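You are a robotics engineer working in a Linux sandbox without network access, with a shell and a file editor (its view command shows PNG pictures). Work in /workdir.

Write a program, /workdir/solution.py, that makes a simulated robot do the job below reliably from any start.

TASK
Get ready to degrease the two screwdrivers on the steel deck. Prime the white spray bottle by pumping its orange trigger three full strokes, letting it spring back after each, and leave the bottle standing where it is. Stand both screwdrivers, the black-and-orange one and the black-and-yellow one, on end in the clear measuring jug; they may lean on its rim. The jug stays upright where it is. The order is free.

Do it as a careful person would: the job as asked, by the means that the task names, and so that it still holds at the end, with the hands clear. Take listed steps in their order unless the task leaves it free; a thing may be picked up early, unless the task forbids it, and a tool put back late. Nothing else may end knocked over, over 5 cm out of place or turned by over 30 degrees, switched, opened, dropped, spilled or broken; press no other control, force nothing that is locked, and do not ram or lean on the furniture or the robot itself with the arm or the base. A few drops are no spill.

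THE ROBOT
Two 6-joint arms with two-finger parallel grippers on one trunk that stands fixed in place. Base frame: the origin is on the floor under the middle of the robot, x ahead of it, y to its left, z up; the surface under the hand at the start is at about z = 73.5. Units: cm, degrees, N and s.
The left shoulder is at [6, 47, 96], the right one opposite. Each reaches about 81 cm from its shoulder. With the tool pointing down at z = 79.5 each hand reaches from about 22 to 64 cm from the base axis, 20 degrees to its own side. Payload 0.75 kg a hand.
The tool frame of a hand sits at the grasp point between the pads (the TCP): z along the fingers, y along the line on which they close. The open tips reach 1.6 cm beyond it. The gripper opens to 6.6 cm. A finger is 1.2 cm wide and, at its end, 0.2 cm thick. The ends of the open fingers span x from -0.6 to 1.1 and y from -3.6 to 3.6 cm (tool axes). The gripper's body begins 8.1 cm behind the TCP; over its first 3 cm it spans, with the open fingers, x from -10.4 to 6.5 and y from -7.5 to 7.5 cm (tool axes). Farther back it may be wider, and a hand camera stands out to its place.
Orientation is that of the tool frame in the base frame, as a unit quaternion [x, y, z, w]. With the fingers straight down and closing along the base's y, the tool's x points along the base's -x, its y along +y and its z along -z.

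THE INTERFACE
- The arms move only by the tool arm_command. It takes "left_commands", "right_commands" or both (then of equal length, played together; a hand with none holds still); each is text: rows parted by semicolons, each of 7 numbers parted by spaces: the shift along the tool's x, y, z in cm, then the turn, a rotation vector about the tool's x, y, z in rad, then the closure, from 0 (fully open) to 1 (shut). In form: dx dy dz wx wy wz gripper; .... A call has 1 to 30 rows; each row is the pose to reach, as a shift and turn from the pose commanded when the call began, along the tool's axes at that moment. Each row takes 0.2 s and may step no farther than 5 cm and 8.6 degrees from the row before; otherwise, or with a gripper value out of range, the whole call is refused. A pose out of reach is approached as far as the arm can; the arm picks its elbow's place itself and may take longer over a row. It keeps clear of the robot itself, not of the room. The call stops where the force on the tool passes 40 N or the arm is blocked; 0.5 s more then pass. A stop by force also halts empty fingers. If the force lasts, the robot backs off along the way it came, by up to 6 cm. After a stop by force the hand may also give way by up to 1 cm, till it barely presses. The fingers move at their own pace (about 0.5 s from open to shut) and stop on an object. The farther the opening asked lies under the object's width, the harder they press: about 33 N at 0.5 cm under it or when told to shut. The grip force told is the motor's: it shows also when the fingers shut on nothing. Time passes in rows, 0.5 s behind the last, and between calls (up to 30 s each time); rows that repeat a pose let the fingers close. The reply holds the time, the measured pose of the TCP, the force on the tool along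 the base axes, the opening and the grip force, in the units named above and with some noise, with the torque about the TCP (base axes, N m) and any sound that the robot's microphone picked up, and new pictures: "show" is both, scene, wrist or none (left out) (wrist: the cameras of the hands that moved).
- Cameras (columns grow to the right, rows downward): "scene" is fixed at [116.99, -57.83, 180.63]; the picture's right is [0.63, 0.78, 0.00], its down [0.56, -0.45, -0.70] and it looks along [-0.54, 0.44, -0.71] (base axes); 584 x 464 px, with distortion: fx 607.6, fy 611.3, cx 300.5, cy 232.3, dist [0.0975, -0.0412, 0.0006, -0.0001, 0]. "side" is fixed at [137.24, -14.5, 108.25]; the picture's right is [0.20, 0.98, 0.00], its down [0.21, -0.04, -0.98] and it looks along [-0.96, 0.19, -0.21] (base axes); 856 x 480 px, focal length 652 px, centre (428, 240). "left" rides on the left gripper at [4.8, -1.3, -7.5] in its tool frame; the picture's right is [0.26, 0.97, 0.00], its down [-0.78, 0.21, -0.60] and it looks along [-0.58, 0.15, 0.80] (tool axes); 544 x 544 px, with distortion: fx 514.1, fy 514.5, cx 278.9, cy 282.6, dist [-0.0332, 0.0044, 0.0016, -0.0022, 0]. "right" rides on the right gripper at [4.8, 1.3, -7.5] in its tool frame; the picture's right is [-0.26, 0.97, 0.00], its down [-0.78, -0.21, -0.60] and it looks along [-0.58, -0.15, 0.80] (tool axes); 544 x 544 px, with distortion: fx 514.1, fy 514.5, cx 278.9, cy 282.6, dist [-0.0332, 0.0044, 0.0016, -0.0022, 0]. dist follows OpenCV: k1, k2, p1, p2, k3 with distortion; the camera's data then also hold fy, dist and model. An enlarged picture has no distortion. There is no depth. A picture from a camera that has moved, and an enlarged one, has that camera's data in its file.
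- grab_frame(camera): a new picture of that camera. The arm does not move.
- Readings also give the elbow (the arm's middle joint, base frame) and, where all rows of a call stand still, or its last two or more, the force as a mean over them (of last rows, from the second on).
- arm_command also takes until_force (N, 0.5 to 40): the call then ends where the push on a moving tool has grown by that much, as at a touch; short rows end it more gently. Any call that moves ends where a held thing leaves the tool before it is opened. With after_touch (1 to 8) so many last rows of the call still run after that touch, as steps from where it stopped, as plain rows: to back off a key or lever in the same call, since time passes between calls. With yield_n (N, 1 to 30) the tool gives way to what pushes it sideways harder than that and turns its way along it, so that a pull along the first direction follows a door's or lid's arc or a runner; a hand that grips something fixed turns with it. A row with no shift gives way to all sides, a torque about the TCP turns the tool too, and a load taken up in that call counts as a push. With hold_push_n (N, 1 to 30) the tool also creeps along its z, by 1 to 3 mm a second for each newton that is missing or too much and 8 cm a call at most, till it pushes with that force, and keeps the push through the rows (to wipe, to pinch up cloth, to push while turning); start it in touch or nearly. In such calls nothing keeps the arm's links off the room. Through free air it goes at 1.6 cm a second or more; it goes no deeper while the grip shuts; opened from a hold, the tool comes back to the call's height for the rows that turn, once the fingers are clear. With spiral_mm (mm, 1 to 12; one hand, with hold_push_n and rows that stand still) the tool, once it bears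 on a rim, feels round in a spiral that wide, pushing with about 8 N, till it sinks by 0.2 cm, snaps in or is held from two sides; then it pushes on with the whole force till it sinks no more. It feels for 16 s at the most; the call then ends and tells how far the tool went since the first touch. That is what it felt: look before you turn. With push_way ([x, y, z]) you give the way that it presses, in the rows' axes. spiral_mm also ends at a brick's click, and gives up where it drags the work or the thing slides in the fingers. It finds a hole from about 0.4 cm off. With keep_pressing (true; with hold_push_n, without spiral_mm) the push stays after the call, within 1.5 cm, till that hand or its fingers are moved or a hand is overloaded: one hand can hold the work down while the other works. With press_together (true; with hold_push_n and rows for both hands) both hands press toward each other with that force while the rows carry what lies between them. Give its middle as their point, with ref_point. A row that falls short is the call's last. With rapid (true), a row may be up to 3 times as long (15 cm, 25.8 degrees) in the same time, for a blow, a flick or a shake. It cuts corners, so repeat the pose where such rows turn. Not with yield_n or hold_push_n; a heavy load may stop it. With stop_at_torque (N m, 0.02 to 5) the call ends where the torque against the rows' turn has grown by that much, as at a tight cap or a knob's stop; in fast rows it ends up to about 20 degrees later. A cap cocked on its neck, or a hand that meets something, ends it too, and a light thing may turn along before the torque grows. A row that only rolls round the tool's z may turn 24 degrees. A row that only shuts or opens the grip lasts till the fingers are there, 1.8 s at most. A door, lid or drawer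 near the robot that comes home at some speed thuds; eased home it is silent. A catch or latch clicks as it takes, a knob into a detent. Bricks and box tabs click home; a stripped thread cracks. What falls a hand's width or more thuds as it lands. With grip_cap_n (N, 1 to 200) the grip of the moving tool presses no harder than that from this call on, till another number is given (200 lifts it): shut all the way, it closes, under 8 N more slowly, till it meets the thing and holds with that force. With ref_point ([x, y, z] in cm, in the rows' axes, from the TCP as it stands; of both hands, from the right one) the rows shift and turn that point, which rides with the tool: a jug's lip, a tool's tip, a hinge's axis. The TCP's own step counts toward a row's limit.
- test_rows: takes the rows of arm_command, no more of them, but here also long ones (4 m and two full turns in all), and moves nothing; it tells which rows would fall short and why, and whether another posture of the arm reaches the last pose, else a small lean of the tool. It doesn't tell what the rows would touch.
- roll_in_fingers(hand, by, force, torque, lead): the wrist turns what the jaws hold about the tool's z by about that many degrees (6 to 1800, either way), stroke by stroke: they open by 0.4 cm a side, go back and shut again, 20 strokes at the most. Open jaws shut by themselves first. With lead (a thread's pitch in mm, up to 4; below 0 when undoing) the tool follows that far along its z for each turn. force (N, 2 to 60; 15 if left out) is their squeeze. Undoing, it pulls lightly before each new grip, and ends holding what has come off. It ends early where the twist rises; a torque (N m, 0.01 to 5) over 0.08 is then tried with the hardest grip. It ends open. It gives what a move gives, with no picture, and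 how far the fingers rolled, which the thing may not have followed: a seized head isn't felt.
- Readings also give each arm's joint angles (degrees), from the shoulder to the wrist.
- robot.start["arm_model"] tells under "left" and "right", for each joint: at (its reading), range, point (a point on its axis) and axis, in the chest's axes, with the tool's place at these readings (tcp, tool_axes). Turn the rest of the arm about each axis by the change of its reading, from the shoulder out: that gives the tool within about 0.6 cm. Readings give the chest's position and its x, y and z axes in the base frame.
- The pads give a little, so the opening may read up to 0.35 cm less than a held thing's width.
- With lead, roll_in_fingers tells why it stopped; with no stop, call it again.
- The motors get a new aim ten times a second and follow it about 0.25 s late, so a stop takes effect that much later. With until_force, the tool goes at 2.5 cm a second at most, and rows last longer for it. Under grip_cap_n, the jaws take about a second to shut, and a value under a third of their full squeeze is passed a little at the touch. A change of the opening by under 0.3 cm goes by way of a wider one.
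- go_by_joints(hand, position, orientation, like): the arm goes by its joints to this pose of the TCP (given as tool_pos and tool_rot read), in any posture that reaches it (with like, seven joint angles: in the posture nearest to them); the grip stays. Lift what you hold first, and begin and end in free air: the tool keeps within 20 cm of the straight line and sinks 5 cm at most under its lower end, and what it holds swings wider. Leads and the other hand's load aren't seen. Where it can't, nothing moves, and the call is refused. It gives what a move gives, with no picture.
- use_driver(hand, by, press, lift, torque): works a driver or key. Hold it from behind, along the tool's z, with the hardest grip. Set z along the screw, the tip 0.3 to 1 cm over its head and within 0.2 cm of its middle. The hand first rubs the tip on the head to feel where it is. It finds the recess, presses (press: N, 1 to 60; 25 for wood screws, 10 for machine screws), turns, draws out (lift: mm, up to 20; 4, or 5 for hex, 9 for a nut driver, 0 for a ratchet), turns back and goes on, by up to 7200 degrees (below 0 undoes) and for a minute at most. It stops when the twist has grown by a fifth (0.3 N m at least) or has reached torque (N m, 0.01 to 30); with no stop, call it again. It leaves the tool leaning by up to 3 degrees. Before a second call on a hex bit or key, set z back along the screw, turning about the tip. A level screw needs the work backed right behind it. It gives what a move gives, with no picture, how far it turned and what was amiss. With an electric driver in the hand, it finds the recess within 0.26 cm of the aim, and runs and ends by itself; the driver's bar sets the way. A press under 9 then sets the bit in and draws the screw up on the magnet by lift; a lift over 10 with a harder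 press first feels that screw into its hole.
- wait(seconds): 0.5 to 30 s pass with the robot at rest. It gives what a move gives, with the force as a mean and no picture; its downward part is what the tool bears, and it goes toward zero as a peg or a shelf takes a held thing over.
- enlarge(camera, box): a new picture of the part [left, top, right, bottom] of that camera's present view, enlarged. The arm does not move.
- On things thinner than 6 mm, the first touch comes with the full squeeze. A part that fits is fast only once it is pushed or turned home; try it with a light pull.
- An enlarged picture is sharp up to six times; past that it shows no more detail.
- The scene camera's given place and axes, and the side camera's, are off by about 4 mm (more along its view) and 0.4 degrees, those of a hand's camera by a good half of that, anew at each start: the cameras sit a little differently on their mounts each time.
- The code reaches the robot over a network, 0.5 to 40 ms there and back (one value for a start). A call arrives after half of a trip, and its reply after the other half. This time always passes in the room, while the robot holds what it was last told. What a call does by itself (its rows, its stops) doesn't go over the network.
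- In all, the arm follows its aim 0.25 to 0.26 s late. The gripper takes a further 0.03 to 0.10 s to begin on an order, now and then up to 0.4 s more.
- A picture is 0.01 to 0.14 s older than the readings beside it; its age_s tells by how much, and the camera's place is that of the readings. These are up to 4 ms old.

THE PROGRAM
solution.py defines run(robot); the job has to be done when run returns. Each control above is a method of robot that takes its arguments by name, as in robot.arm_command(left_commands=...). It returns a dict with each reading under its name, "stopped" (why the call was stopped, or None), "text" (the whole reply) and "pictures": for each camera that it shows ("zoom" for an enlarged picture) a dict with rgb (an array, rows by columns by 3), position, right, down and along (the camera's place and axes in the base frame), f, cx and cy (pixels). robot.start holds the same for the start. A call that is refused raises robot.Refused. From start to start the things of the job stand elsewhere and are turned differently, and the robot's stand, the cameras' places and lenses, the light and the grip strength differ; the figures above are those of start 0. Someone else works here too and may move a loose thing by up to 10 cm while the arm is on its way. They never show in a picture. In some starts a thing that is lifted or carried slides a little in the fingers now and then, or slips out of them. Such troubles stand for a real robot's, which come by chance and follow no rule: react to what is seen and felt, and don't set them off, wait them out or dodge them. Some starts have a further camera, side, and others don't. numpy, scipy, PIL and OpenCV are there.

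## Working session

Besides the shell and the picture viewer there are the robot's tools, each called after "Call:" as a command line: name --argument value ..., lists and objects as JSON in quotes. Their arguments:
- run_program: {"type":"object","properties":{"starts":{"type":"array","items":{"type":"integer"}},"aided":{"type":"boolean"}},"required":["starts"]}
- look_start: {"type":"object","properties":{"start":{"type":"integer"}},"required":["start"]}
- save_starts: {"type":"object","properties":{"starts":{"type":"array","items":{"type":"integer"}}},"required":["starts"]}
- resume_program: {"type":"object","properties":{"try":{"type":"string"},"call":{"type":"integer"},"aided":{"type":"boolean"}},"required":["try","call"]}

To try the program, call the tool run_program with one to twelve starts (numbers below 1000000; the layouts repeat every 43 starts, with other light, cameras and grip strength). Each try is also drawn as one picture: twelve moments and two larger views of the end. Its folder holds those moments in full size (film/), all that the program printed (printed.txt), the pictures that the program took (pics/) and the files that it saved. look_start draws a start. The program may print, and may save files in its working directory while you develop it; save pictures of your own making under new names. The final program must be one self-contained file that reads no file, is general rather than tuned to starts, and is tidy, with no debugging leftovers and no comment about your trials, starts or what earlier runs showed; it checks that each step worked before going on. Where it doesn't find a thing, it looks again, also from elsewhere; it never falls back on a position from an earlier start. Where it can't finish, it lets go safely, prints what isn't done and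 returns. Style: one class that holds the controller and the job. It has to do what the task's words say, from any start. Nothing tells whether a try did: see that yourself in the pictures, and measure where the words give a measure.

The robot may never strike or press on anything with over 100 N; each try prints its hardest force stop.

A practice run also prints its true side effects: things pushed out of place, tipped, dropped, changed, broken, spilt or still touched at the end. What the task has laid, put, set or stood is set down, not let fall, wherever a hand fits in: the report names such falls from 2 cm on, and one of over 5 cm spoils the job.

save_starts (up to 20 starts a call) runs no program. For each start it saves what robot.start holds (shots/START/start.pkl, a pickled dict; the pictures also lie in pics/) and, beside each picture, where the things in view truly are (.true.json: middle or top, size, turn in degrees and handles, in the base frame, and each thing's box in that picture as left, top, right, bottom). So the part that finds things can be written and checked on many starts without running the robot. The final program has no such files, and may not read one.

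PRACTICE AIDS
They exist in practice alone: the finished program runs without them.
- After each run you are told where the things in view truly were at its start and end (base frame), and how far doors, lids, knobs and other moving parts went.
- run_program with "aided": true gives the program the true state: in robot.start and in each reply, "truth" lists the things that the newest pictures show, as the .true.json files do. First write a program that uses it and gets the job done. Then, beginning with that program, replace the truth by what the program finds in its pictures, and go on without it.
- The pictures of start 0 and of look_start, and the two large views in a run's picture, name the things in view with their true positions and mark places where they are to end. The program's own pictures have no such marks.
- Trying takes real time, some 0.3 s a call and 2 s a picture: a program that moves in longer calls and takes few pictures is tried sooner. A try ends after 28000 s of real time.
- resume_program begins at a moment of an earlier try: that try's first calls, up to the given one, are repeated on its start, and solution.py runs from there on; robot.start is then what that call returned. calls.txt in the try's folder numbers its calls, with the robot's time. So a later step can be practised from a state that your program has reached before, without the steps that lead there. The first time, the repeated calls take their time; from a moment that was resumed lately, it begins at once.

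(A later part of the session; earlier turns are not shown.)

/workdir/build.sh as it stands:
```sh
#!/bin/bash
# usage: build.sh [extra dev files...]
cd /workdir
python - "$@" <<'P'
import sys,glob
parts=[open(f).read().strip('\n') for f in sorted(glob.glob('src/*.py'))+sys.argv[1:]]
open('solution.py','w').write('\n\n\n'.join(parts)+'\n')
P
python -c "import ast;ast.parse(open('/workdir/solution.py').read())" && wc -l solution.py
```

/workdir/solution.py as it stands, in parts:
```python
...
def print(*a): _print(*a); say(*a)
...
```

Call:
run_program --starts '[70,71,72,74,75,86,87,88,89,90,91,93]' --aided true

```text
start 70: the program ran to its end; ended at 209 s after 171 calls; force stops 0; side effects: none; picture: runs/020_start70/film.png
truly, at the start (base frame, cm): spray bottle trigger middle [56.5, 7.1, 96.0], turned to -0.0 degrees (shut 0.0, open 20.0); cross screwdriver middle [53.6, -39.3, 75.0], turned -125.0 degrees; flat screwdriver middle [40.2, -11.6, 75.0], turned -78.0 degrees; camera light switch middle [42.6, 71.6, 102.0], turned to 25.0 degrees (shut -25.0, open 25.0); tape measure middle [41.2, -42.0, 76.8], turned 90.0 degrees; measuring jug middle [57.0, -7.7, 80.7], turned -27.0 degrees
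truly, at the end (base frame, cm): spray bottle trigger middle [56.7, 6.4, 96.0], turned to -0.0 degrees (shut 0.0, open 20.0); cross screwdriver middle [57.3, -8.5, 83.5], turned 172.0 degrees; jug top [55.7, -7.0, 73.9], turned -26.0 degrees; flat screwdriver middle [52.3, -6.5, 84.0], turned 16.0 degrees; camera light switch middle [42.6, 71.6, 102.0], turned to 25.0 degrees (shut -25.0, open 25.0); tape measure middle [41.2, -42.0, 76.8], turned 90.0 degrees
truly, parts that move: spray bottle trigger turns from 0 (shut) to 20 (open) degrees: -0 at the start, -0 to 20 on the way, -0 at the end; camera light switch turns from -25 (shut) to 25 (open) degrees: 25 at the start, 25 to 25 on the way, 25 at the end
#11 searched ['bottle', 'jug', 'orange', 'yellow', 'tape m'] missing set()
#66 pick orange right m 33.5 way -1 tilt 0 roll 0 g -1.8 o 6.6
#118 pick yellow left m 32.9 way -1 tilt 27 roll 0 g -2.2 o 6.6
Done.

start 71: the program ran to its end; ended at 198 s after 167 calls; force stops 0; side effects: none; picture: runs/020_start71/film.png
truly, at the start (base frame, cm): spray bottle trigger middle [51.5, 17.1, 96.0], turned to -0.0 degrees (shut 0.0, open 20.0); cross screwdriver middle [46.1, -35.1, 75.0], turned -163.0 degrees; flat screwdriver middle [41.9, 0.5, 75.0], turned -14.0 degrees; measuring jug middle [54.1, -18.0, 80.7], turned 5.0 degrees; tape measure middle [41.5, -44.9, 76.8], turned 90.0 degrees
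truly, at the end (base frame, cm): spray bottle trigger middle [51.1, 16.5, 96.0], turned to -0.0 degrees (shut 0.0, open 20.0); cross screwdriver middle [53.7, -15.6, 83.7], turned -150.0 degrees; flat screwdriver middle [49.9, -18.8, 84.0], turned -11.0 degrees; tape measure middle [41.5, -44.9, 76.8], turned 90.0 degrees; spray bottle middle [51.3, 20.2, 87.0], turned 87.0 degrees
truly, parts that move: spray bottle trigger turns from 0 (shut) to 20 (open) degrees: -0 at the start, -0 to 20 on the way, -0 at the end
#63 pick orange right m 31.3 way -1 tilt 0 roll -10 g -1.8 o 6.6
#115 pick yellow right m 33.8 way -1 tilt 15 roll 0 g -2.0 o 6.6
Done.

start 72: the program ran to its end; ended at 199 s after 174 calls; force stops 0; side effects: none; picture: runs/020_start72/film.png
truly, at the start (base frame, cm): spray bottle trigger middle [51.5, 7.1, 96.0], turned to -0.0 degrees (shut 0.0, open 20.0); cross screwdriver middle [49.4, -36.2, 75.0], turned 57.0 degrees; flat screwdriver middle [34.7, -8.7, 75.0], turned 79.0 degrees; tape measure middle [36.4, -42.0, 76.8], turned 90.0 degrees; measuring jug middle [47.2, -12.8, 80.7], turned -95.0 degrees
truly, at the end (base frame, cm): spray bottle trigger middle [51.2, 6.2, 96.0], turned to -0.0 degrees (shut 0.0, open 20.0); cross screwdriver middle [46.6, -11.7, 82.8], turned 88.0 degrees; flat screwdriver middle [46.3, -8.7, 84.1], turned -51.0 degrees; tape measure middle [36.4, -42.0, 76.8], turned 90.0 degrees
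truly, parts that move: spray bottle trigger turns from 0 (shut) to 20 (open) degrees: -0 at the start, -0 to 20 on the way, -0 at the end
#12 searched ['bottle', 'jug', 'orange', 'yellow', 'tape m'] missing set()
#66 pick orange right m 33.0 way -1 tilt 0 roll 10 g -1.8 o 6.6
#119 pick yellow right m 34.6 way -1 tilt 15 roll 0 g -2.0 o 6.6
Done.

start 74: the program ran to its end; ended at 237 s after 195 calls; force stops 0; side effects: none; picture: runs/020_start74/film.png
truly, at the start (base frame, cm): spray bottle trigger middle [51.5, 12.1, 96.0], turned to -0.0 degrees (shut 0.0, open 20.0); cross screwdriver middle [57.0, -48.1, 75.0], turned -131.0 degrees; flat screwdriver middle [43.0, -24.3, 75.0], turned -84.0 degrees; tape measure middle [41.5, -52.2, 76.8], turned 90.0 degrees; spray bottle middle [51.5, 15.7, 87.0], turned 90.0 degrees; measuring jug middle [57.4, -24.6, 80.7], turned -91.0 degrees
truly, at the end (base frame, cm): spray bottle trigger middle [51.3, 11.3, 96.0], turned to -0.0 degrees (shut 0.0, open 20.0); cross screwdriver middle [57.2, -25.3, 83.7], turned 117.0 degrees; flat screwdriver middle [54.3, -22.2, 83.9], turned 15.0 degrees; tape measure middle [41.5, -52.2, 76.8], turned 90.0 degrees
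truly, parts that move: spray bottle trigger turns from 0 (shut) to 20 (open) degrees: -0 at the start, -0 to 20 on the way, -0 at the end
#66 pick orange right m 32.2 way -1 tilt 0 roll 10 g -1.8 o 6.6
#124 pick yellow right m 34.3 way -1 tilt 15 roll 0 g -2.0 o 6.6
Trouble: the yellow screwdriver was lost from sight.
  (at #133 in stand)
#140 pick yellow right m 32.1 way -1 tilt 0 roll 10 g -1.8 o 6.6
Done.

start 75: the program ran to its end; ended at 215 s after 179 calls; force stops 0; side effects: none; picture: runs/020_start75/film.png
truly, at the start (base frame, cm): spray bottle trigger middle [51.5, 12.1, 96.0], turned to -0.0 degrees (shut 0.0, open 20.0); cross screwdriver middle [56.7, -50.2, 75.0], turned 26.0 degrees; flat screwdriver middle [32.8, -13.4, 75.0], turned 105.0 degrees; tape measure middle [41.5, -54.2, 76.8], turned 90.0 degrees; measuring jug middle [56.8, -27.0, 80.7], turned -25.0 degrees
truly, at the end (base frame, cm): spray bottle trigger middle [51.5, 11.7, 96.0], turned to -0.0 degrees (shut 0.0, open 20.0); cross screwdriver middle [55.1, -29.0, 83.7], turned 119.0 degrees; flat screwdriver middle [52.5, -25.9, 83.8], turned -16.0 degrees; tape measure middle [41.5, -54.2, 76.8], turned 90.0 degrees; measuring jug middle [57.1, -26.9, 80.7], turned -26.0 degrees
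truly, parts that move: spray bottle trigger turns from 0 (shut) to 20 (open) degrees: -0 at the start, -0 to 20 on the way, -0 at the end
#10 searched ['bottle', 'jug', 'orange', 'yellow', 'tape m'] missing set()
#62 pick orange right m 33.9 way -1 tilt 0 roll 0 g -1.8 o 6.6
#113 pick yellow right m 34.3 way -1 tilt 15 roll 0 g -2.0 o 6.6
Trouble: the yellow screwdriver was lost from sight.
  (at #122 in stand)
#129 pick yellow right m 31.7 way -1 tilt 0 roll -10 g -1.8 o 6.6
Done.

start 86: the program ran to its end; ended at 213 s after 180 calls; force stops 0; side effects: none; picture: runs/020_start86/film.png
truly, at the start (base frame, cm): spray bottle trigger middle [51.5, 12.1, 96.0], turned to -0.0 degrees (shut 0.0, open 20.0); cross screwdriver middle [51.0, -35.5, 75.0], turned -170.0 degrees; flat screwdriver middle [40.9, -13.1, 75.0], turned 97.0 degrees; measuring jug middle [55.4, -5.5, 80.7], turned -16.0 degrees; spray bottle middle [51.5, 15.7, 87.0], turned 90.0 degrees; tape measure middle [41.5, -49.3, 76.8], turned 90.0 degrees
truly, at the end (base frame, cm): spray bottle trigger middle [51.4, 11.5, 96.0], turned to -0.0 degrees (shut 0.0, open 20.0); cross screwdriver middle [52.0, -3.5, 83.6], turned -89.0 degrees; flat screwdriver middle [53.8, -8.0, 84.2], turned 82.0 degrees; tape measure middle [41.5, -49.3, 76.8], turned 90.0 degrees
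truly, parts that move: spray bottle trigger turns from 0 (shut) to 20 (open) degrees: -0 at the start, -0 to 20 on the way, -0 at the end
#12 searched ['bottle', 'jug', 'orange', 'yellow', 'tape m'] missing set()
#71 pick orange right m 32.3 way 1 tilt 0 roll 0 g -1.8 o 6.6
#127 pick yellow right m 35.3 way -1 tilt 15 roll 0 g -2.0 o 6.6
Done.

start 87: the program ran to its end; ended at 184 s after 164 calls; force stops 0; side effects: none; picture: runs/020_start87/film.png
truly, at the start (base frame, cm): spray bottle trigger middle [51.5, 7.1, 96.0], turned to -0.0 degrees (shut 0.0, open 20.0); cross screwdriver middle [48.9, -46.9, 75.0], turned -77.0 degrees; flat screwdriver middle [33.3, -17.4, 75.0], turned -92.0 degrees; camera light switch middle [37.6, 71.6, 102.0], turned to 25.0 degrees (shut -25.0, open 25.0); tape measure middle [41.5, -54.3, 76.8], turned 90.0 degrees; measuring jug middle [55.3, -20.3, 80.7], turned -13.0 degrees
truly, at the end (base frame, cm): spray bottle trigger middle [51.0, 6.5, 96.0], turned to -0.0 degrees (shut 0.0, open 20.0); cross screwdriver middle [53.5, -19.5, 82.9], turned -86.0 degrees; flat screwdriver middle [52.6, -22.4, 84.2], turned 50.0 degrees; tape measure middle [41.5, -54.3, 76.8], turned 90.0 degrees
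truly, parts that move: spray bottle trigger turns from 0 (shut) to 20 (open) degrees: -0 at the start, -0 to 20 on the way, -0 at the end; camera light switch turns from -25 (shut) to 25 (open) degrees: 25 at the start, 25 to 25 on the way, 25 at the end
#61 pick orange right m 35.1 way -1 tilt 15 roll 0 g -2.0 o 6.6
#113 pick yellow right m 33.1 way -1 tilt 15 roll 0 g -2.0 o 6.6
Done.

start 88: the program ran to its end; ended at 204 s after 173 calls; force stops 0; side effects: none; picture: runs/020_start88/film.png
truly, at the start (base frame, cm): spray bottle trigger middle [51.5, 12.1, 96.0], turned to -0.0 degrees (shut 0.0, open 20.0); cross screwdriver middle [45.6, -28.7, 75.0], turned 155.0 degrees; flat screwdriver middle [38.3, -10.6, 75.0], turned -91.0 degrees; tape measure middle [41.5, -42.9, 76.8], turned 90.0 degrees; measuring jug middle [52.6, -9.1, 80.7], turned -174.0 degrees
truly, at the end (base frame, cm): spray bottle trigger middle [51.2, 11.5, 96.0], turned to -0.0 degrees (shut 0.0, open 20.0); cross screwdriver middle [54.0, -8.6, 82.9], turned -78.0 degrees; flat screwdriver middle [54.7, -12.0, 84.2], turned 150.0 degrees; camera light switch middle [37.6, 76.6, 102.0], turned to 25.0 degrees (shut -25.0, open 25.0); tape measure middle [41.5, -42.9, 76.8], turned 90.0 degrees
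truly, parts that move: spray bottle trigger turns from 0 (shut) to 20 (open) degrees: -0 at the start, -0 to 20 on the way, -0 at the end; camera light switch turns from -25 (shut) to 25 (open) degrees: 25 at the start, 25 to 25 on the way, 25 at the end
#14 searched ['bottle', 'jug', 'orange', 'yellow', 'tape m'] missing set()
#69 pick orange right m 34.5 way -1 tilt 15 roll 0 g -2.0 o 6.6
#123 pick yellow right m 32.9 way -1 tilt 0 roll 10 g -1.8 o 6.6
Done.

start 89: the program ran to its end; ended at 196 s after 169 calls; force stops 0; side effects: none; picture: runs/020_start89/film.png
truly, at the start (base frame, cm): spray bottle trigger middle [56.5, 12.1, 96.0], turned to -0.0 degrees (shut 0.0, open 20.0); cross screwdriver middle [63.0, -29.9, 75.0], turned -124.0 degrees; flat screwdriver middle [42.3, 5.2, 75.0], turned 92.0 degrees; spray bottle middle [56.5, 15.8, 87.0], turned 90.0 degrees; measuring jug middle [58.5, -8.2, 80.7], turned -79.0 degrees; tape measure middle [51.3, -37.0, 76.8], turned 90.0 degrees
truly, at the end (base frame, cm): spray bottle trigger middle [56.0, 11.4, 96.0], turned to -0.0 degrees (shut 0.0, open 20.0); cross screwdriver middle [57.7, -8.3, 82.8], turned 1.0 degrees; flat screwdriver middle [60.7, -8.1, 84.1], turned 132.0 degrees; tape measure middle [51.3, -37.0, 76.8], turned 90.0 degrees
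truly, parts that move: spray bottle trigger turns from 0 (shut) to 20 (open) degrees: -0 at the start, -0 to 20 on the way, -0 at the end; camera light switch turns from -25 (shut) to 25 (open) degrees: 25 at the start, 25 to 25 on the way, 25 at the end
#65 pick orange right m 28.8 way -1 tilt -15 roll 9 g -1.6 o 6.6
#119 pick yellow right m 29.7 way -1 tilt 15 roll -9 g -2.1 o 6.6
Done.

start 90: the program ran to its end; ended at 225 s after 182 calls; force stops 0; side effects: none; picture: runs/020_start90/film.png
truly, at the start (base frame, cm): spray bottle trigger middle [51.5, 7.1, 96.0], turned to -0.0 degrees (shut 0.0, open 20.0); cross screwdriver middle [49.1, -47.0, 75.0], turned -88.0 degrees; flat screwdriver middle [36.5, -12.8, 75.0], turned -127.0 degrees; measuring jug middle [54.6, -18.0, 80.7], turned 72.0 degrees; tape measure middle [41.5, -58.3, 76.8], turned 90.0 degrees
truly, at the end (base frame, cm): spray bottle trigger middle [51.3, 7.1, 96.0], turned to -0.0 degrees (shut 0.0, open 20.0); cross screwdriver middle [56.1, -20.3, 83.7], turned 151.0 degrees; flat screwdriver middle [51.0, -18.3, 84.2], turned -68.0 degrees; tape measure middle [41.5, -58.3, 76.8], turned 90.0 degrees
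truly, parts that move: spray bottle trigger turns from 0 (shut) to 20 (open) degrees: -0 at the start, -0 to 20 on the way, -0 at the end
#61 pick orange right m 35.0 way -1 tilt 15 roll 0 g -2.0 o 6.6
#114 pick yellow right m 33.6 way 1 tilt 0 roll 0 g -1.8 o 6.6
Trouble: the yellow screwdriver was lost from sight.
  (at #123 in stand)
#130 pick yellow right m 30.1 way 1 tilt -15 roll 0 g -1.6 o 6.6
Done.

start 91: the program ran to its end; ended at 224 s after 187 calls; force stops 0; side effects: none; picture: runs/020_start91/film.png
truly, at the start (base frame, cm): spray bottle trigger middle [51.5, 12.1, 96.0], turned to -0.0 degrees (shut 0.0, open 20.0); cross screwdriver middle [51.8, -28.2, 75.0], turned -168.0 degrees; flat screwdriver middle [34.0, -2.8, 75.0], turned -117.0 degrees; tape measure middle [35.4, -37.0, 76.8], turned 90.0 degrees; measuring jug middle [52.2, -8.5, 80.7], turned -168.0 degrees
truly, at the end (base frame, cm): spray bottle trigger middle [51.3, 11.6, 96.0], turned to -0.0 degrees (shut 0.0, open 20.0); cross screwdriver middle [54.0, -8.4, 82.9], turned 125.0 degrees; flat screwdriver middle [51.8, -5.7, 84.1], turned -88.0 degrees; tape measure middle [35.4, -37.0, 76.8], turned 90.0 degrees
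truly, parts that move: spray bottle trigger turns from 0 (shut) to 20 (open) degrees: -0 at the start, -0 to 20 on the way, -0 at the end; camera light switch turns from -25 (shut) to 25 (open) degrees: 25 at the start, 25 to 25 on the way, 25 at the end
#59 pick orange right m 31.4 way 1 tilt 0 roll 0 g -1.8 o 6.6
Trouble: the orange screwdriver was lost from sight.
  (at #70 in stand)
#78 pick orange right m 31.3 way 1 tilt 0 roll 0 g -1.8 o 6.6
#92 slid [ 0.5 -0.   0.5] [-1.  0.  2.]
#99 slid [-0.5  0.2 -0.7] [-0.  0.  1.]
#132 pick yellow left m 31.2 way -1 tilt 0 roll 0 g -1.8 o 6.6
Done.

start 93: the program ran to its end; ended at 233 s after 185 calls; force stops 0; side effects: none; picture: runs/020_start93/film.png
truly, at the start (base frame, cm): spray bottle trigger middle [51.5, 12.1, 96.0], turned to -0.0 degrees (shut 0.0, open 20.0); cross screwdriver middle [39.7, -38.3, 75.0], turned 173.0 degrees; flat screwdriver middle [33.9, -11.8, 75.0], turned 99.0 degrees; measuring jug middle [57.6, -18.5, 80.7], turned 126.0 degrees; tape measure middle [41.5, -53.7, 76.8], turned 90.0 degrees
truly, at the end (base frame, cm): spray bottle trigger middle [51.2, 11.0, 96.0], turned to -0.0 degrees (shut 0.0, open 20.0); cross screwdriver middle [61.3, -21.6, 83.5], turned 179.0 degrees; jug top [58.8, -19.5, 73.9], turned 125.0 degrees; flat screwdriver middle [55.9, -19.1, 83.8], turned 28.0 degrees; tape measure middle [41.5, -53.7, 76.8], turned 90.0 degrees
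truly, parts that move: spray bottle trigger turns from 0 (shut) to 20 (open) degrees: -0 at the start, -0 to 20 on the way, -0 at the end
#9 searched ['bottle', 'jug', 'orange', 'yellow', 'tape m'] missing set()
#63 pick orange right m 33.9 way -1 tilt 15 roll 0 g -2.0 o 6.6
#75 STOP stopped in row 13 (right hand): the held thing left the tool; the commanded pose is now the measured one
Trouble: the right arm was stopped: stopped in row 13 (right hand): the held thing left the tool; the commanded pose is now the measured one.
  (at #75 in stand)
Trouble: the orange screwdriver has left the fingers.
  (at #75 in check_grip)
#83 pick orange right m 34.0 way -1 tilt 15 roll 0 g -2.0 o 6.6
#134 pick yellow right m 34.0 way -1 tilt 15 roll 0 g -2.0 o 6.6
Done.
```

```bash
cd /workdir; cat dev/tr.sh; for s in "74 124 141" "75 113 130" "90 114 131" "91 59 79"; do set -- $s; echo "=== $1"; SKIP='sight ' dev/tr.sh 020_start$1 $2 $3 170 | grep -E "truth (flat|cross)|track|Trouble|pick" | head -14; done
```

```text
#!/bin/bash
# tr.sh rundir from to
awk -v a=$2 -v b=$3 '/^#[0-9]+/{n=substr($1,2)+0} n>=a&&n<=b' /workdir/runs/$1/trace.txt | grep -v -E "^#[0-9]+ enlarge|battery|${SKIP:-zzz}" | cut -c1-${4:-190}
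=== 74
#124 pick yellow right m 34.3 way -1 tilt 15 roll 0 g -2.0 o 6.6
      truth flat screwdriver [46.9, -16.1, 75.0] -83.0 0 [73.5, 76.6] [[46.1, -10.1, 75.0]]
    track yellow screwdriver score 0.00 shown 1.00 [ 42.53 -19.16  75.77] yaw -88 [0. 0. 0.] [0. 0. 0.]
    track yellow screwdriver score 0.00 shown 1.00 [ 42.53 -19.16  75.77] yaw -88 [0. 0. 0.] [0. 0. 0.]
Trouble: the yellow screwdriver was lost from sight.
#140 pick yellow right m 32.1 way -1 tilt 0 roll 10 g -1.8 o 6.6
=== 75
#113 pick yellow right m 34.3 way -1 tilt 15 roll 0 g -2.0 o 6.6
      truth flat screwdriver [40.3, -14.2, 75.0] 102.0 0 [73.5, 76.6] [[41.5, -20.1, 75.0]]
    track yellow screwdriver score 0.00 shown 1.00 [ 33.65 -20.18  74.67] yaw 108 [0. 0. 0.] [0. 0. 0.]
    track yellow screwdriver score 0.00 shown 1.00 [ 33.65 -20.18  74.67] yaw 108 [0. 0. 0.] [0. 0. 0.]
Trouble: the yellow screwdriver was lost from sight.
#129 pick yellow right m 31.7 way -1 tilt 0 roll -10 g -1.8 o 6.6
=== 90
#114 pick yellow right m 33.6 way 1 tilt 0 roll 0 g -1.8 o 6.6
      truth flat screwdriver [38.2, -4.4, 75.0] -128.0 0 [73.5, 76.6] [[41.9, 0.3, 75.0]]
    track yellow screwdriver score 0.00 shown 0.50 [40.13 -7.84 74.96] yaw -127 [0. 0. 0.] [0. 0. 0.]
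    track yellow screwdriver score 0.00 shown 0.50 [40.13 -7.84 74.96] yaw -127 [0. 0. 0.] [0. 0. 0.]
Trouble: the yellow screwdriver was lost from sight.
#130 pick yellow right m 30.1 way 1 tilt -15 roll 0 g -1.6 o 6.6
=== 91
#59 pick orange right m 31.4 way 1 tilt 0 roll 0 g -1.8 o 6.6
      truth cross screwdriver [54.8, -38.6, 74.5] -166.0 137 [71.2, 77.9] [[60.2, -37.3, 75.2]]
    track orange screwdriver score 0.00 shown 0.50 [ 57.13 -26.99  74.73] yaw -177 [0. 0. 0.] [0. 0. 0.]
    track orange screwdriver score 0.00 shown 0.50 [ 57.13 -26.99  74.73] yaw -177 [0. 0. 0.] [0. 0. 0.]
Trouble: the orange screwdriver was lost from sight.
#78 pick orange right m 31.3 way 1 tilt 0 roll 0 g -1.8 o 6.6
```

View /workdir/runs/020_start93/film.png

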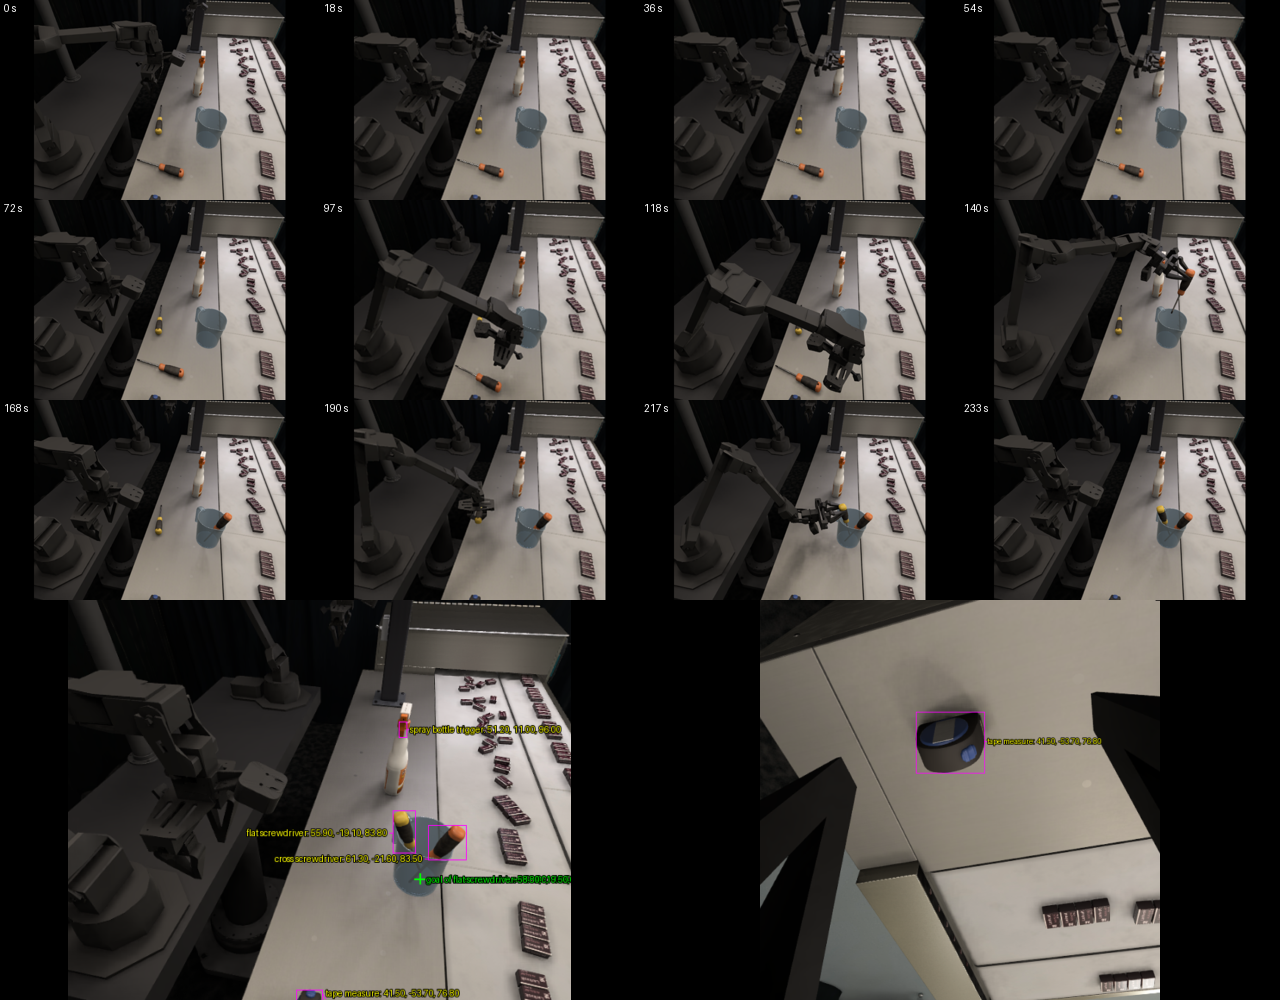

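```bash
cd /workdir; ./build.sh; python -m pyflakes solution.py 2>&1 | head; awk 'length>120{print FILENAME": "FNR": "length}' solution.py
python - <<'P'
import ast,re,collections
src=open('/workdir/solution.py').read()
t=ast.parse(src)
names=collections.Counter(re.findall(r'[A-Za-z_][A-Za-z_0-9]*',src))
defs=[]
for n in ast.walk(t):
    if isinstance(n,(ast.FunctionDef,ast.ClassDef)): defs.append(n.name)
for n in t.body:
    if isinstance(n,ast.Assign):
        for x in ast.walk(n.targets[0]):
            if isinstance(x,ast.Name): defs.append(x.id)
print('used once:',[d for d in defs if names[d]<2])
# unused args / locals
for f in ast.walk(t):
    if isinstance(f,ast.FunctionDef):
        loads={x.id for x in ast.walk(f) if isinstance(x,ast.Name) and isinstance(x.ctx,ast.Load)}
        stores={x.id for x in ast.walk(f) if isinstance(x,ast.Name) and isinstance(x.ctx,ast.Store)}|{a.arg for a in f.args.args}
        u=stores-loads-{'_'}
        if u: print(f.name,u)
print('classes',[n.name for n in ast.walk(t) if isinstance(n,ast.ClassDef)])
P
grep -n -i -E "truth|open\(|pickle|debug|trial|aided|start [0-9]|run [0-9]|TODO|sleep" solution.py; grep -n "print(" solution.py; md5sum solution.py
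```

```text
1561 solution.py
python3.13: No module named pyflakes
used once: ['__init__']
classes ['Job']
1511:            print(f'Trouble: {trouble}.')
1557:        print('Not done: ' + '; '.join(undone) + '.' if undone else 'Done.')
2a827a1a73850ed001b7944f4cb11b15  solution.py
```

```bash
cd /workdir; for d in runs/020_start*; do echo "$d clicks: $(grep -c 'HEARD.*click' $d/trace.txt) thuds: $(grep -c 'HEARD.*thud' $d/trace.txt)"; done; head -30 runs/020_start93/calls.txt | cut -c1-200; ls runs/020_start93
```

```text
runs/020_start70 clicks: 3 thuds: 0
runs/020_start71 clicks: 3 thuds: 0
runs/020_start72 clicks: 3 thuds: 0
runs/020_start74 clicks: 3 thuds: 0
runs/020_start75 clicks: 3 thuds: 0
runs/020_start86 clicks: 3 thuds: 0
runs/020_start87 clicks: 3 thuds: 0
runs/020_start88 clicks: 3 thuds: 0
runs/020_start89 clicks: 3 thuds: 0
runs/020_start90 clicks: 3 thuds: 0
runs/020_start91 clicks: 3 thuds: 0
runs/020_start93 clicks: 3 thuds: 0
1 3.5 s arm_command
2 6.8 s arm_command
3 6.8 s grab_frame
4 7.0 s enlarge
5 7.2 s enlarge
6 7.4 s enlarge
7 7.7 s enlarge
8 9.6 s arm_command
9 9.6 s grab_frame
10 10.0 s grab_frame
11 10.2 s enlarge
12 10.3 s enlarge
13 10.6 s enlarge
14 10.9 s enlarge
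15 17.8 s arm_command
16 17.8 s grab_frame
17 18.0 s enlarge
18 18.2 s enlarge
19 18.4 s enlarge
20 18.8 s enlarge
21 18.9 s grab_frame
22 22.7 s arm_command
23 22.7 s grab_frame
24 25.0 s arm_command
25 26.3 s arm_command
26 26.3 s grab_frame
27 27.8 s arm_command
28 27.8 s grab_frame
29 30.3 s arm_command
30 30.3 s grab_frame
calls.txt
film
film.png
log.pkl
pics
printed.txt
solution.py
trace.txt
```

Call:
run_program --starts '[33,34,35,36,37,38,39,40,41,42]' --aided false

```text
start 33: the program ran to its end; ended at 198 s after 172 calls; force stops 0; side effects: none; picture: runs/021_start33/film.png
truly, at the start (base frame, cm): spray bottle trigger middle [56.5, 12.1, 96.0], turned to -0.0 degrees (shut 0.0, open 20.0); cross screwdriver middle [64.5, -37.1, 75.0], turned -123.0 degrees; flat screwdriver middle [39.0, -12.1, 75.0], turned -74.0 degrees; tape measure middle [46.5, -49.3, 76.8], turned 90.0 degrees; measuring jug middle [56.3, -14.3, 80.7], turned -63.0 degrees
truly, at the end (base frame, cm): spray bottle trigger middle [56.2, 11.2, 96.0], turned to -0.0 degrees (shut 0.0, open 20.0); cross screwdriver middle [55.0, -14.0, 82.9], turned -14.0 degrees; flat screwdriver middle [58.4, -14.4, 84.1], turned 132.0 degrees; tape measure middle [46.5, -49.3, 76.8], turned 90.0 degrees
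truly, parts that move: spray bottle trigger turns from 0 (shut) to 20 (open) degrees: -0 at the start, -0 to 20 on the way, -0 at the end; camera light switch turns from -25 (shut) to 25 (open) degrees: 25 at the start, 25 to 25 on the way, 25 at the end
Done.

start 34: the program ran to its end; ended at 185 s after 169 calls; force stops 0; side effects: none; picture: runs/021_start34/film.png
truly, at the start (base frame, cm): spray bottle trigger middle [51.5, 12.1, 96.0], turned to -0.0 degrees (shut 0.0, open 20.0); cross screwdriver middle [50.0, -41.1, 75.0], turned 110.0 degrees; flat screwdriver middle [39.2, -18.6, 75.0], turned -78.0 degrees; tape measure middle [41.5, -42.2, 76.8], turned 90.0 degrees; measuring jug middle [54.6, -1.7, 80.7], turned 73.0 degrees
truly, at the end (base frame, cm): spray bottle trigger middle [51.5, 11.0, 96.0], turned to -0.0 degrees (shut 0.0, open 20.0); cross screwdriver middle [54.2, -2.7, 82.9], turned -63.0 degrees; flat screwdriver middle [54.4, -6.1, 83.5], turned 53.0 degrees; tape measure middle [41.5, -42.2, 76.8], turned 90.0 degrees
truly, parts that move: spray bottle trigger turns from 0 (shut) to 20 (open) degrees: -0 at the start, -0 to 20 on the way, -0 at the end
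Done.

start 35: the program ran to its end; ended at 211 s after 175 calls; force stops 0; side effects: none; picture: runs/021_start35/film.png
truly, at the start (base frame, cm): spray bottle trigger middle [51.5, 12.1, 96.0], turned to -0.0 degrees (shut 0.0, open 20.0); cross screwdriver middle [41.3, -33.6, 75.0], turned -174.0 degrees; flat screwdriver middle [37.8, -16.9, 75.0], turned 118.0 degrees; tape measure middle [41.5, -46.6, 76.8], turned 90.0 degrees; measuring jug middle [53.1, -17.4, 80.7], turned 101.0 degrees; block battery middle [79.7, -38.3, 74.4], turned 90.0 degrees; block battery middle [79.8, -41.1, 74.4], turned 90.0 degrees; block battery middle [79.8, -43.9, 74.4], turned 90.0 degrees; block battery middle [79.7, -46.7, 74.4], turned 90.0 degrees; block battery middle [82.0, -31.4, 74.4], turned 84.0 degrees; block battery middle [82.3, -28.6, 74.4], turned 85.0 degrees; block battery middle [82.5, -25.8, 74.4], turned 84.0 degrees
truly, at the end (base frame, cm): spray bottle trigger middle [51.4, 11.1, 96.0], turned to -0.0 degrees (shut 0.0, open 20.0); cross screwdriver middle [54.5, -19.0, 82.8], turned 153.0 degrees; flat screwdriver middle [51.6, -17.4, 84.3], turned -55.0 degrees; tape measure middle [41.5, -46.6, 76.8], turned 90.0 degrees
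truly, parts that move: spray bottle trigger turns from 0 (shut) to 20 (open) degrees: -0 at the start, -0 to 20 on the way, -0 at the end; camera light switch turns from -25 (shut) to 25 (open) degrees: 25 at the start, 25 to 25 on the way, 25 at the end
Done.

start 36: the program ran to its end; ended at 215 s after 183 calls; force stops 0; side effects: none; picture: runs/021_start36/film.png
truly, at the start (base frame, cm): spray bottle trigger middle [56.5, 12.1, 96.0], turned to -0.0 degrees (shut 0.0, open 20.0); cross screwdriver middle [54.1, -23.7, 75.0], turned -127.0 degrees; flat screwdriver middle [40.7, 1.8, 75.0], turned -86.0 degrees; spray bottle middle [56.5, 15.7, 87.0], turned 90.0 degrees; measuring jug middle [55.0, -3.9, 80.7], turned 89.0 degrees; tape measure middle [40.2, -37.0, 76.8], turned 90.0 degrees
truly, at the end (base frame, cm): spray bottle trigger middle [56.2, 10.8, 96.0], turned to -0.0 degrees (shut 0.0, open 20.0); cross screwdriver middle [55.1, -3.8, 82.9], turned -48.0 degrees; flat screwdriver middle [57.1, -4.0, 83.8], turned -123.0 degrees; tape measure middle [40.2, -37.0, 76.8], turned 90.0 degrees
truly, parts that move: spray bottle trigger turns from 0 (shut) to 20 (open) degrees: -0 at the start, -0 to 20 on the way, -0 at the end
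Done.

start 37: the program ran to its end; ended at 279 s after 233 calls; force stops 1, the hardest at 40 N; side effects: none; picture: runs/021_start37/film.png
truly, at the start (base frame, cm): spray bottle trigger middle [56.5, 17.1, 96.0], turned to -0.0 degrees (shut 0.0, open 20.0); cross screwdriver middle [61.3, -22.0, 75.0], turned -120.0 degrees; flat screwdriver middle [37.8, 1.1, 75.0], turned 80.0 degrees; tape measure middle [43.8, -32.0, 76.8], turned 90.0 degrees; measuring jug middle [53.0, -2.3, 80.7], turned -172.0 degrees; spray bottle middle [56.5, 20.7, 87.0], turned 90.0 degrees
truly, at the end (base frame, cm): spray bottle trigger middle [56.0, 16.3, 96.0], turned to -0.0 degrees (shut 0.0, open 20.0); cross screwdriver middle [54.3, -4.9, 83.6], turned 117.0 degrees; flat screwdriver middle [52.1, -2.2, 83.6], turned 8.0 degrees; tape measure middle [43.8, -32.0, 76.8], turned 90.0 degrees
truly, parts that move: spray bottle trigger turns from 0 (shut) to 20 (open) degrees: -0 at the start, -0 to 20 on the way, -0 at the end
Trouble: the right arm was stopped: stopped in row 13 (right hand): the held thing left the tool; the commanded pose is now the measured one.
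Trouble: the orange screwdriver has left the fingers.
Trouble: the right arm was stopped: stopped in row 9 (right hand): the held thing left the tool; the commanded pose is now the measured one.
Trouble: the orange screwdriver has left the fingers.
Trouble: the right arm was stopped: stopped in row 3 (right hand): the force on the tool passed its limit at 40 N (the readings are from after the stop); the commanded pose is now the measured one.
Done.

start 38: the program ran to its end; ended at 191 s after 171 calls; force stops 0; side effects: none; picture: runs/021_start38/film.png
truly, at the start (base frame, cm): spray bottle trigger middle [51.5, 12.1, 96.0], turned to -0.0 degrees (shut 0.0, open 20.0); cross screwdriver middle [54.3, -30.7, 75.0], turned 87.0 degrees; flat screwdriver middle [36.9, 6.4, 75.0], turned -94.0 degrees; tape measure middle [41.5, -33.8, 76.8], turned 90.0 degrees; measuring jug middle [55.7, -10.6, 80.7], turned 176.0 degrees; spray bottle middle [51.5, 15.7, 87.0], turned 90.0 degrees
truly, at the end (base frame, cm): spray bottle trigger middle [51.5, 11.5, 96.0], turned to -0.0 degrees (shut 0.0, open 20.0); cross screwdriver middle [58.4, -10.9, 83.0], turned -124.0 degrees; jug top [57.3, -10.7, 73.9], turned 176.0 degrees; flat screwdriver middle [56.2, -7.9, 84.1], turned -69.0 degrees; tape measure middle [41.5, -33.8, 76.8], turned 90.0 degrees
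truly, parts that move: spray bottle trigger turns from 0 (shut) to 20 (open) degrees: -0 at the start, -0 to 20 on the way, -0 at the end
Done.

start 39: the program ran to its end; ended at 223 s after 179 calls; force stops 0; side effects: none; picture: runs/021_start39/film.png
truly, at the start (base frame, cm): spray bottle trigger middle [51.5, 17.1, 96.0], turned to -0.0 degrees (shut 0.0, open 20.0); cross screwdriver middle [32.4, -16.7, 75.0], turned 84.0 degrees; flat screwdriver middle [39.3, 14.7, 75.0], turned -115.0 degrees; camera light switch middle [37.6, 81.6, 102.0], turned to 25.0 degrees (shut -25.0, open 25.0); tape measure middle [41.5, -28.5, 76.8], turned 90.0 degrees; measuring jug middle [59.5, -4.2, 80.7], turned 85.0 degrees; spray bottle middle [51.5, 20.7, 87.0], turned 90.0 degrees
truly, at the end (base frame, cm): spray bottle trigger middle [51.2, 16.6, 96.0], turned to -0.0 degrees (shut 0.0, open 20.0); cross screwdriver middle [58.5, -6.4, 82.8], turned -59.0 degrees; flat screwdriver middle [58.1, -8.9, 83.6], turned 0.0 degrees; camera light switch middle [37.6, 81.6, 102.0], turned to 25.0 degrees (shut -25.0, open 25.0); tape measure middle [41.5, -28.5, 76.8], turned 90.0 degrees; spray bottle middle [51.4, 20.2, 87.0], turned 87.0 degrees
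truly, parts that move: spray bottle trigger turns from 0 (shut) to 20 (open) degrees: -0 at the start, -0 to 20 on the way, -0 at the end; camera light switch turns from -25 (shut) to 25 (open) degrees: 25 at the start, 25 to 25 on the way, 25 at the end
Done.

start 40: the program ran to its end; ended at 181 s after 168 calls; force stops 0; side effects: none; picture: runs/021_start40/film.png
truly, at the start (base frame, cm): spray bottle trigger middle [51.5, 17.1, 96.0], turned to -0.0 degrees (shut 0.0, open 20.0); cross screwdriver middle [58.2, -23.2, 75.0], turned 143.0 degrees; flat screwdriver middle [35.3, 7.8, 75.0], turned 89.0 degrees; tape measure middle [41.5, -35.5, 76.8], turned 90.0 degrees; measuring jug middle [58.0, -1.1, 80.7], turned 169.0 degrees
truly, at the end (base frame, cm): spray bottle trigger middle [51.0, 16.4, 96.0], turned to -0.0 degrees (shut 0.0, open 20.0); cross screwdriver middle [60.3, -3.8, 83.8], turned 148.0 degrees; flat screwdriver middle [56.6, -1.7, 83.8], turned 24.0 degrees; tape measure middle [41.5, -35.5, 76.8], turned 90.0 degrees; spray bottle middle [51.2, 20.0, 87.0], turned 86.0 degrees
truly, parts that move: spray bottle trigger turns from 0 (shut) to 20 (open) degrees: -0 at the start, -0 to 20 on the way, -0 at the end
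Done.

start 41: the program ran to its end; ended at 189 s after 172 calls; force stops 0; side effects: none; picture: runs/021_start41/film.png
truly, at the start (base frame, cm): spray bottle trigger middle [51.5, 12.1, 96.0], turned to -0.0 degrees (shut 0.0, open 20.0); cross screwdriver middle [56.1, -50.1, 75.0], turned 7.0 degrees; flat screwdriver middle [36.6, -16.9, 75.0], turned 57.0 degrees; measuring jug middle [55.9, -18.9, 80.7], turned 111.0 degrees; tape measure middle [41.5, -54.3, 76.8], turned 90.0 degrees
truly, at the end (base frame, cm): spray bottle trigger middle [51.4, 11.3, 96.0], turned to -0.0 degrees (shut 0.0, open 20.0); cross screwdriver middle [53.9, -20.6, 83.6], turned -22.0 degrees; flat screwdriver middle [58.8, -21.9, 83.9], turned 131.0 degrees; tape measure middle [41.5, -54.3, 76.8], turned 90.0 degrees
truly, parts that move: spray bottle trigger turns from 0 (shut) to 20 (open) degrees: -0 at the start, -0 to 20 on the way, -0 at the end; camera light switch turns from -25 (shut) to 25 (open) degrees: 25 at the start, 25 to 25 on the way, 25 at the end
Done.

start 42: the program ran to its end; ended at 185 s after 162 calls; force stops 0; side effects: none; picture: runs/021_start42/film.png
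truly, at the start (base frame, cm): spray bottle trigger middle [51.5, 17.1, 96.0], turned to -0.0 degrees (shut 0.0, open 20.0); cross screwdriver middle [54.1, -20.4, 75.0], turned 1.0 degrees; flat screwdriver middle [33.9, -0.2, 75.0], turned 105.0 degrees; camera light switch middle [37.6, 81.6, 102.0], turned to 25.0 degrees (shut -25.0, open 25.0); measuring jug middle [52.2, -0.7, 80.7], turned -49.0 degrees; tape measure middle [36.9, -32.0, 76.8], turned 90.0 degrees; spray bottle middle [51.5, 20.7, 87.0], turned 90.0 degrees
truly, at the end (base frame, cm): spray bottle trigger middle [51.4, 16.5, 96.0], turned to -0.0 degrees (shut 0.0, open 20.0); cross screwdriver middle [49.6, -1.7, 83.7], turned 92.0 degrees; flat screwdriver middle [48.7, 2.9, 83.8], turned -27.0 degrees; tape measure middle [36.9, -32.0, 76.8], turned 90.0 degrees; spray bottle middle [51.5, 20.1, 87.0], turned 89.0 degrees
truly, parts that move: spray bottle trigger turns from 0 (shut) to 20 (open) degrees: -0 at the start, -0 to 20 on the way, -0 at the end; camera light switch turns from -25 (shut) to 25 (open) degrees: 25 at the start, 25 to 25 on the way, 25 at the end
Done.
```

```bash
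cd /workdir; md5sum solution.py runs/021_start37/solution.py; ls runs/021_start37 runs/021_start37/film; ls runs/021_start37/pics | grep png | tr '\n' ' '; echo; sed -n 55,240p runs/021_start37/calls.txt | tr '\n' ';' | cut -c1-5000
```

```text
2a827a1a73850ed001b7944f4cb11b15  solution.py
2a827a1a73850ed001b7944f4cb11b15  runs/021_start37/solution.py
runs/021_start37:
calls.txt
film
film.png
pics
printed.txt
solution.py

runs/021_start37/film:
00_0s.png
01_18s.png
02_38s.png
03_78s.png
04_86s.png
05_108s.png
06_131s.png
07_149s.png
08_175s.png
09_217s.png
10_257s.png
11_279s.png
000_left.png 000_right.png 000_scene.png 000_side.png 004_scene.png 005_zoom.png 006_zoom.png 007_zoom.png 008_zoom.png 009_zoom.png 011_right.png 014_right.png 016_right.png 017_scene.png 018_zoom.png 019_zoom.png 020_zoom.png 021_zoom.png 022_zoom.png 027_scene.png 028_zoom.png 029_zoom.png 030_zoom.png 031_zoom.png 032_zoom.png 033_left.png 035_left.png 039_left.png 041_left.png 044_left.png 047_left.png 051_left.png 055_left.png 057_left.png 061_left.png 067_scene.png 068_zoom.png 069_zoom.png 070_zoom.png 071_zoom.png 072_zoom.png 073_scene.png 074_zoom.png 075_zoom.png 076_zoom.png 077_zoom.png 078_zoom.png 081_scene.png 082_zoom.png 083_zoom.png 084_zoom.png 085_zoom.png 086_zoom.png 087_right.png 091_right.png 101_scene.png 102_zoom.png 103_zoom.png 104_zoom.png 105_zoom.png 106_zoom.png 109_scene.png 110_zoom.png 111_zoom.png 112_zoom.png 113_zoom.png 114_zoom.png 115_right.png 118_right.png 130_scene.png 131_zoom.png 132_zoom.png 133_zoom.png 134_zoom.png 135_zoom.png 138_scene.png 139_zoom.png 140_zoom.png 141_zoom.png 142_zoom.png 143_zoom.png 144_right.png 146_right.png 152_right.png 153_scene.png 154_zoom.png 155_zoom.png 156_zoom.png 157_zoom.png 160_right.png 161_scene.png 162_zoom.png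 163_zoom.png 164_zoom.png 165_zoom.png 166_right.png 167_zoom.png 170_right.png 171_zoom.png 174_right.png 175_zoom.png 186_scene.png 187_zoom.png 188_zoom.png 189_zoom.png 190_zoom.png 191_zoom.png 192_zoom.png 193_scene.png 194_zoom.png 195_zoom.png 196_zoom.png 197_zoom.png 199_scene.png 200_zoom.png 201_zoom.png 202_zoom.png 203_zoom.png 204_right.png 206_right.png 213_right.png 214_scene.png 215_zoom.png 216_zoom.png 217_zoom.png 219_right.png 220_scene.png 221_zoom.png 222_zoom.png 223_zoom.png 224_right.png 225_zoom.png 227_right.png 228_zoom.png 230_right.png 231_zoom.png 235_right.png 236_zoom.png 249_scene.png 250_zoom.png 251_zoom.png 252_zoom.png 253_zoom.png 254_zoom.png 255_scene.png 256_zoom.png 257_zoom.png 258_zoom.png 259_zoom.png 260_zoom.png 261_zoom.png 
55 77.6 s arm_command;56 77.6 s grab_frame;57 77.8 s enlarge;58 78.0 s enlarge;59 78.3 s enlarge;60 78.7 s enlarge;61 78.9 s enlarge;62 79.0 s grab_frame;63 79.2 s enlarge;64 79.4 s enlarge;65 79.7 s enlarge;66 80.0 s enlarge;67 80.2 s enlarge;68 85.7 s arm_command;69 85.7 s grab_frame;70 85.9 s enlarge;71 86.1 s enlarge;72 86.4 s enlarge;73 86.8 s enlarge;74 87.0 s enlarge;75 87.1 s grab_frame;76 89.7 s arm_command;77 91.0 s arm_command;78 91.0 s grab_frame;79 93.9 s arm_command;80 95.5 s arm_command;81 96.8 s arm_command;82 99.7 s arm_command;83 101.0 s arm_command;84 106.2 s arm_command;85 107.7 s arm_command;86 107.8 s grab_frame;87 107.9 s enlarge;88 108.2 s enlarge;89 108.5 s enlarge;90 108.8 s enlarge;91 109.0 s enlarge;92 117.0 s arm_command;93 117.0 s grab_frame;94 117.1 s enlarge;95 117.3 s enlarge;96 117.6 s enlarge;97 117.8 s enlarge;98 118.1 s enlarge;99 118.2 s grab_frame;100 121.0 s arm_command;101 122.3 s arm_command;102 122.3 s grab_frame;103 123.8 s arm_command;104 126.3 s arm_command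;105 127.6 s arm_command;106 129.8 s arm_command;107 131.1 s arm_command;108 132.4 s arm_command;109 138.8 s arm_command;110 140.1 s arm_command;111 140.1 s grab_frame;112 140.3 s enlarge;113 140.4 s enlarge;114 140.7 s enlarge;115 141.0 s enlarge;116 141.2 s enlarge;117 148.9 s arm_command;118 148.9 s grab_frame;119 149.0 s enlarge;120 149.2 s enlarge;121 149.5 s enlarge;122 149.8 s enlarge;123 150.0 s enlarge;124 150.1 s grab_frame;125 152.7 s arm_command;126 152.7 s grab_frame;127 154.2 s arm_command;128 156.7 s arm_command;129 158.0 s arm_command;130 161.3 s arm_command;131 161.4 s grab_frame;132 163.3 s grab_frame;133 163.5 s enlarge;134 163.7 s enlarge;135 163.9 s enlarge;136 164.2 s enlarge;137 172.6 s arm_command;138 172.6 s grab_frame;139 174.9 s grab_frame;140 175.0 s enlarge;141 175.3 s enlarge;142 175.5 s enlarge;143 175.7 s enlarge;144 175.9 s grab_frame;145 177.9 s enlarge;146 180.0 s arm_command;147 181.3 s arm_command;148 181.3 s grab_frame;149 183.3 s enlarge;150 186.5 s arm_command;151 186.5 s grab_frame;152 188.8 s enlarge;153 191.7 s arm_command;154 193.4 s arm_command;155 195.1 s arm_command;156 196.0 s arm_command;157 197.4 s arm_command;158 200.3 s arm_command;159 207.2 s arm_command;160 208.6 s arm_command;161 208.6 s grab_frame;162 208.7 s enlarge;163 208.9 s enlarge;164 209.2 s enlarge;165 209.5 s enlarge;166 209.8 s enlarge;167 209.9 s enlarge;168 210.1 s grab_frame;169 210.3 s enlarge;170 210.5 s enlarge;171 210.7 s enlarge;172 210.9 s enlarge;173 216.6 s arm_command;174 216.7 s grab_frame;175 216.8 s enlarge;176 217.0 s enlarge;177 217.2 s enlarge;178 217.4 s enlarge;179 217.6 s grab_frame;180 220.4 s arm_command;181 220.4 s grab_frame;182 223.3 s arm_command;183 224.6 s arm_command;184 225.9 s arm_command;185 227.3 s arm_command;186 230.6 s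 arm_command;187 230.6 s grab_frame;188 230.7 s grab_frame;189 230.9 s enlarge;190 231.2 s enlarge;191 231.3 s enlarge;192 239.8 s arm_command;193 239.8 s grab_frame;194 241.5 s grab_frame;195 241.7 s enlarge;196 241.9 s enlarge;197 242.0 s enlarge;198 242.2 s grab_frame;199 242.4 s enlarge;200 244.3 s arm_command;201 244.3 s grab_frame;202 244.4 s enlarge;203 246.1 s arm_command;204 246.1 s grab_frame;205 248.0 s enlarge;206 251.3 s arm_command;207 252.6 s arm_command;208 253.9 s arm_command;209 253.9 s grab_frame;210 254.1 s enlarge;211 256.7 s arm_command;212 258.5 s arm_command;213 260.0 s arm_command;214 261.5 s arm_command;215 262.4 s arm_command;216 263.8 s arm_command;217 266.9 s arm_command;218 273.1 s arm_command;219 275.3 s arm_command;220 276.6 s arm_command;221 276.6 s grab_frame;222 276.8 s enlarge;223 277.0 s enlarge;224 277.2 s enlarge;225 277.5 s enlarge;226 277.6 s enlarge;227 277.8 s grab_frame;228 278.0 s enlarge;229 278.2 s enlarge;230 278.5 s enlarge;231 278.8 s enlarge;232 279.1 s enlarge;233 279.1 s enlarge;
```

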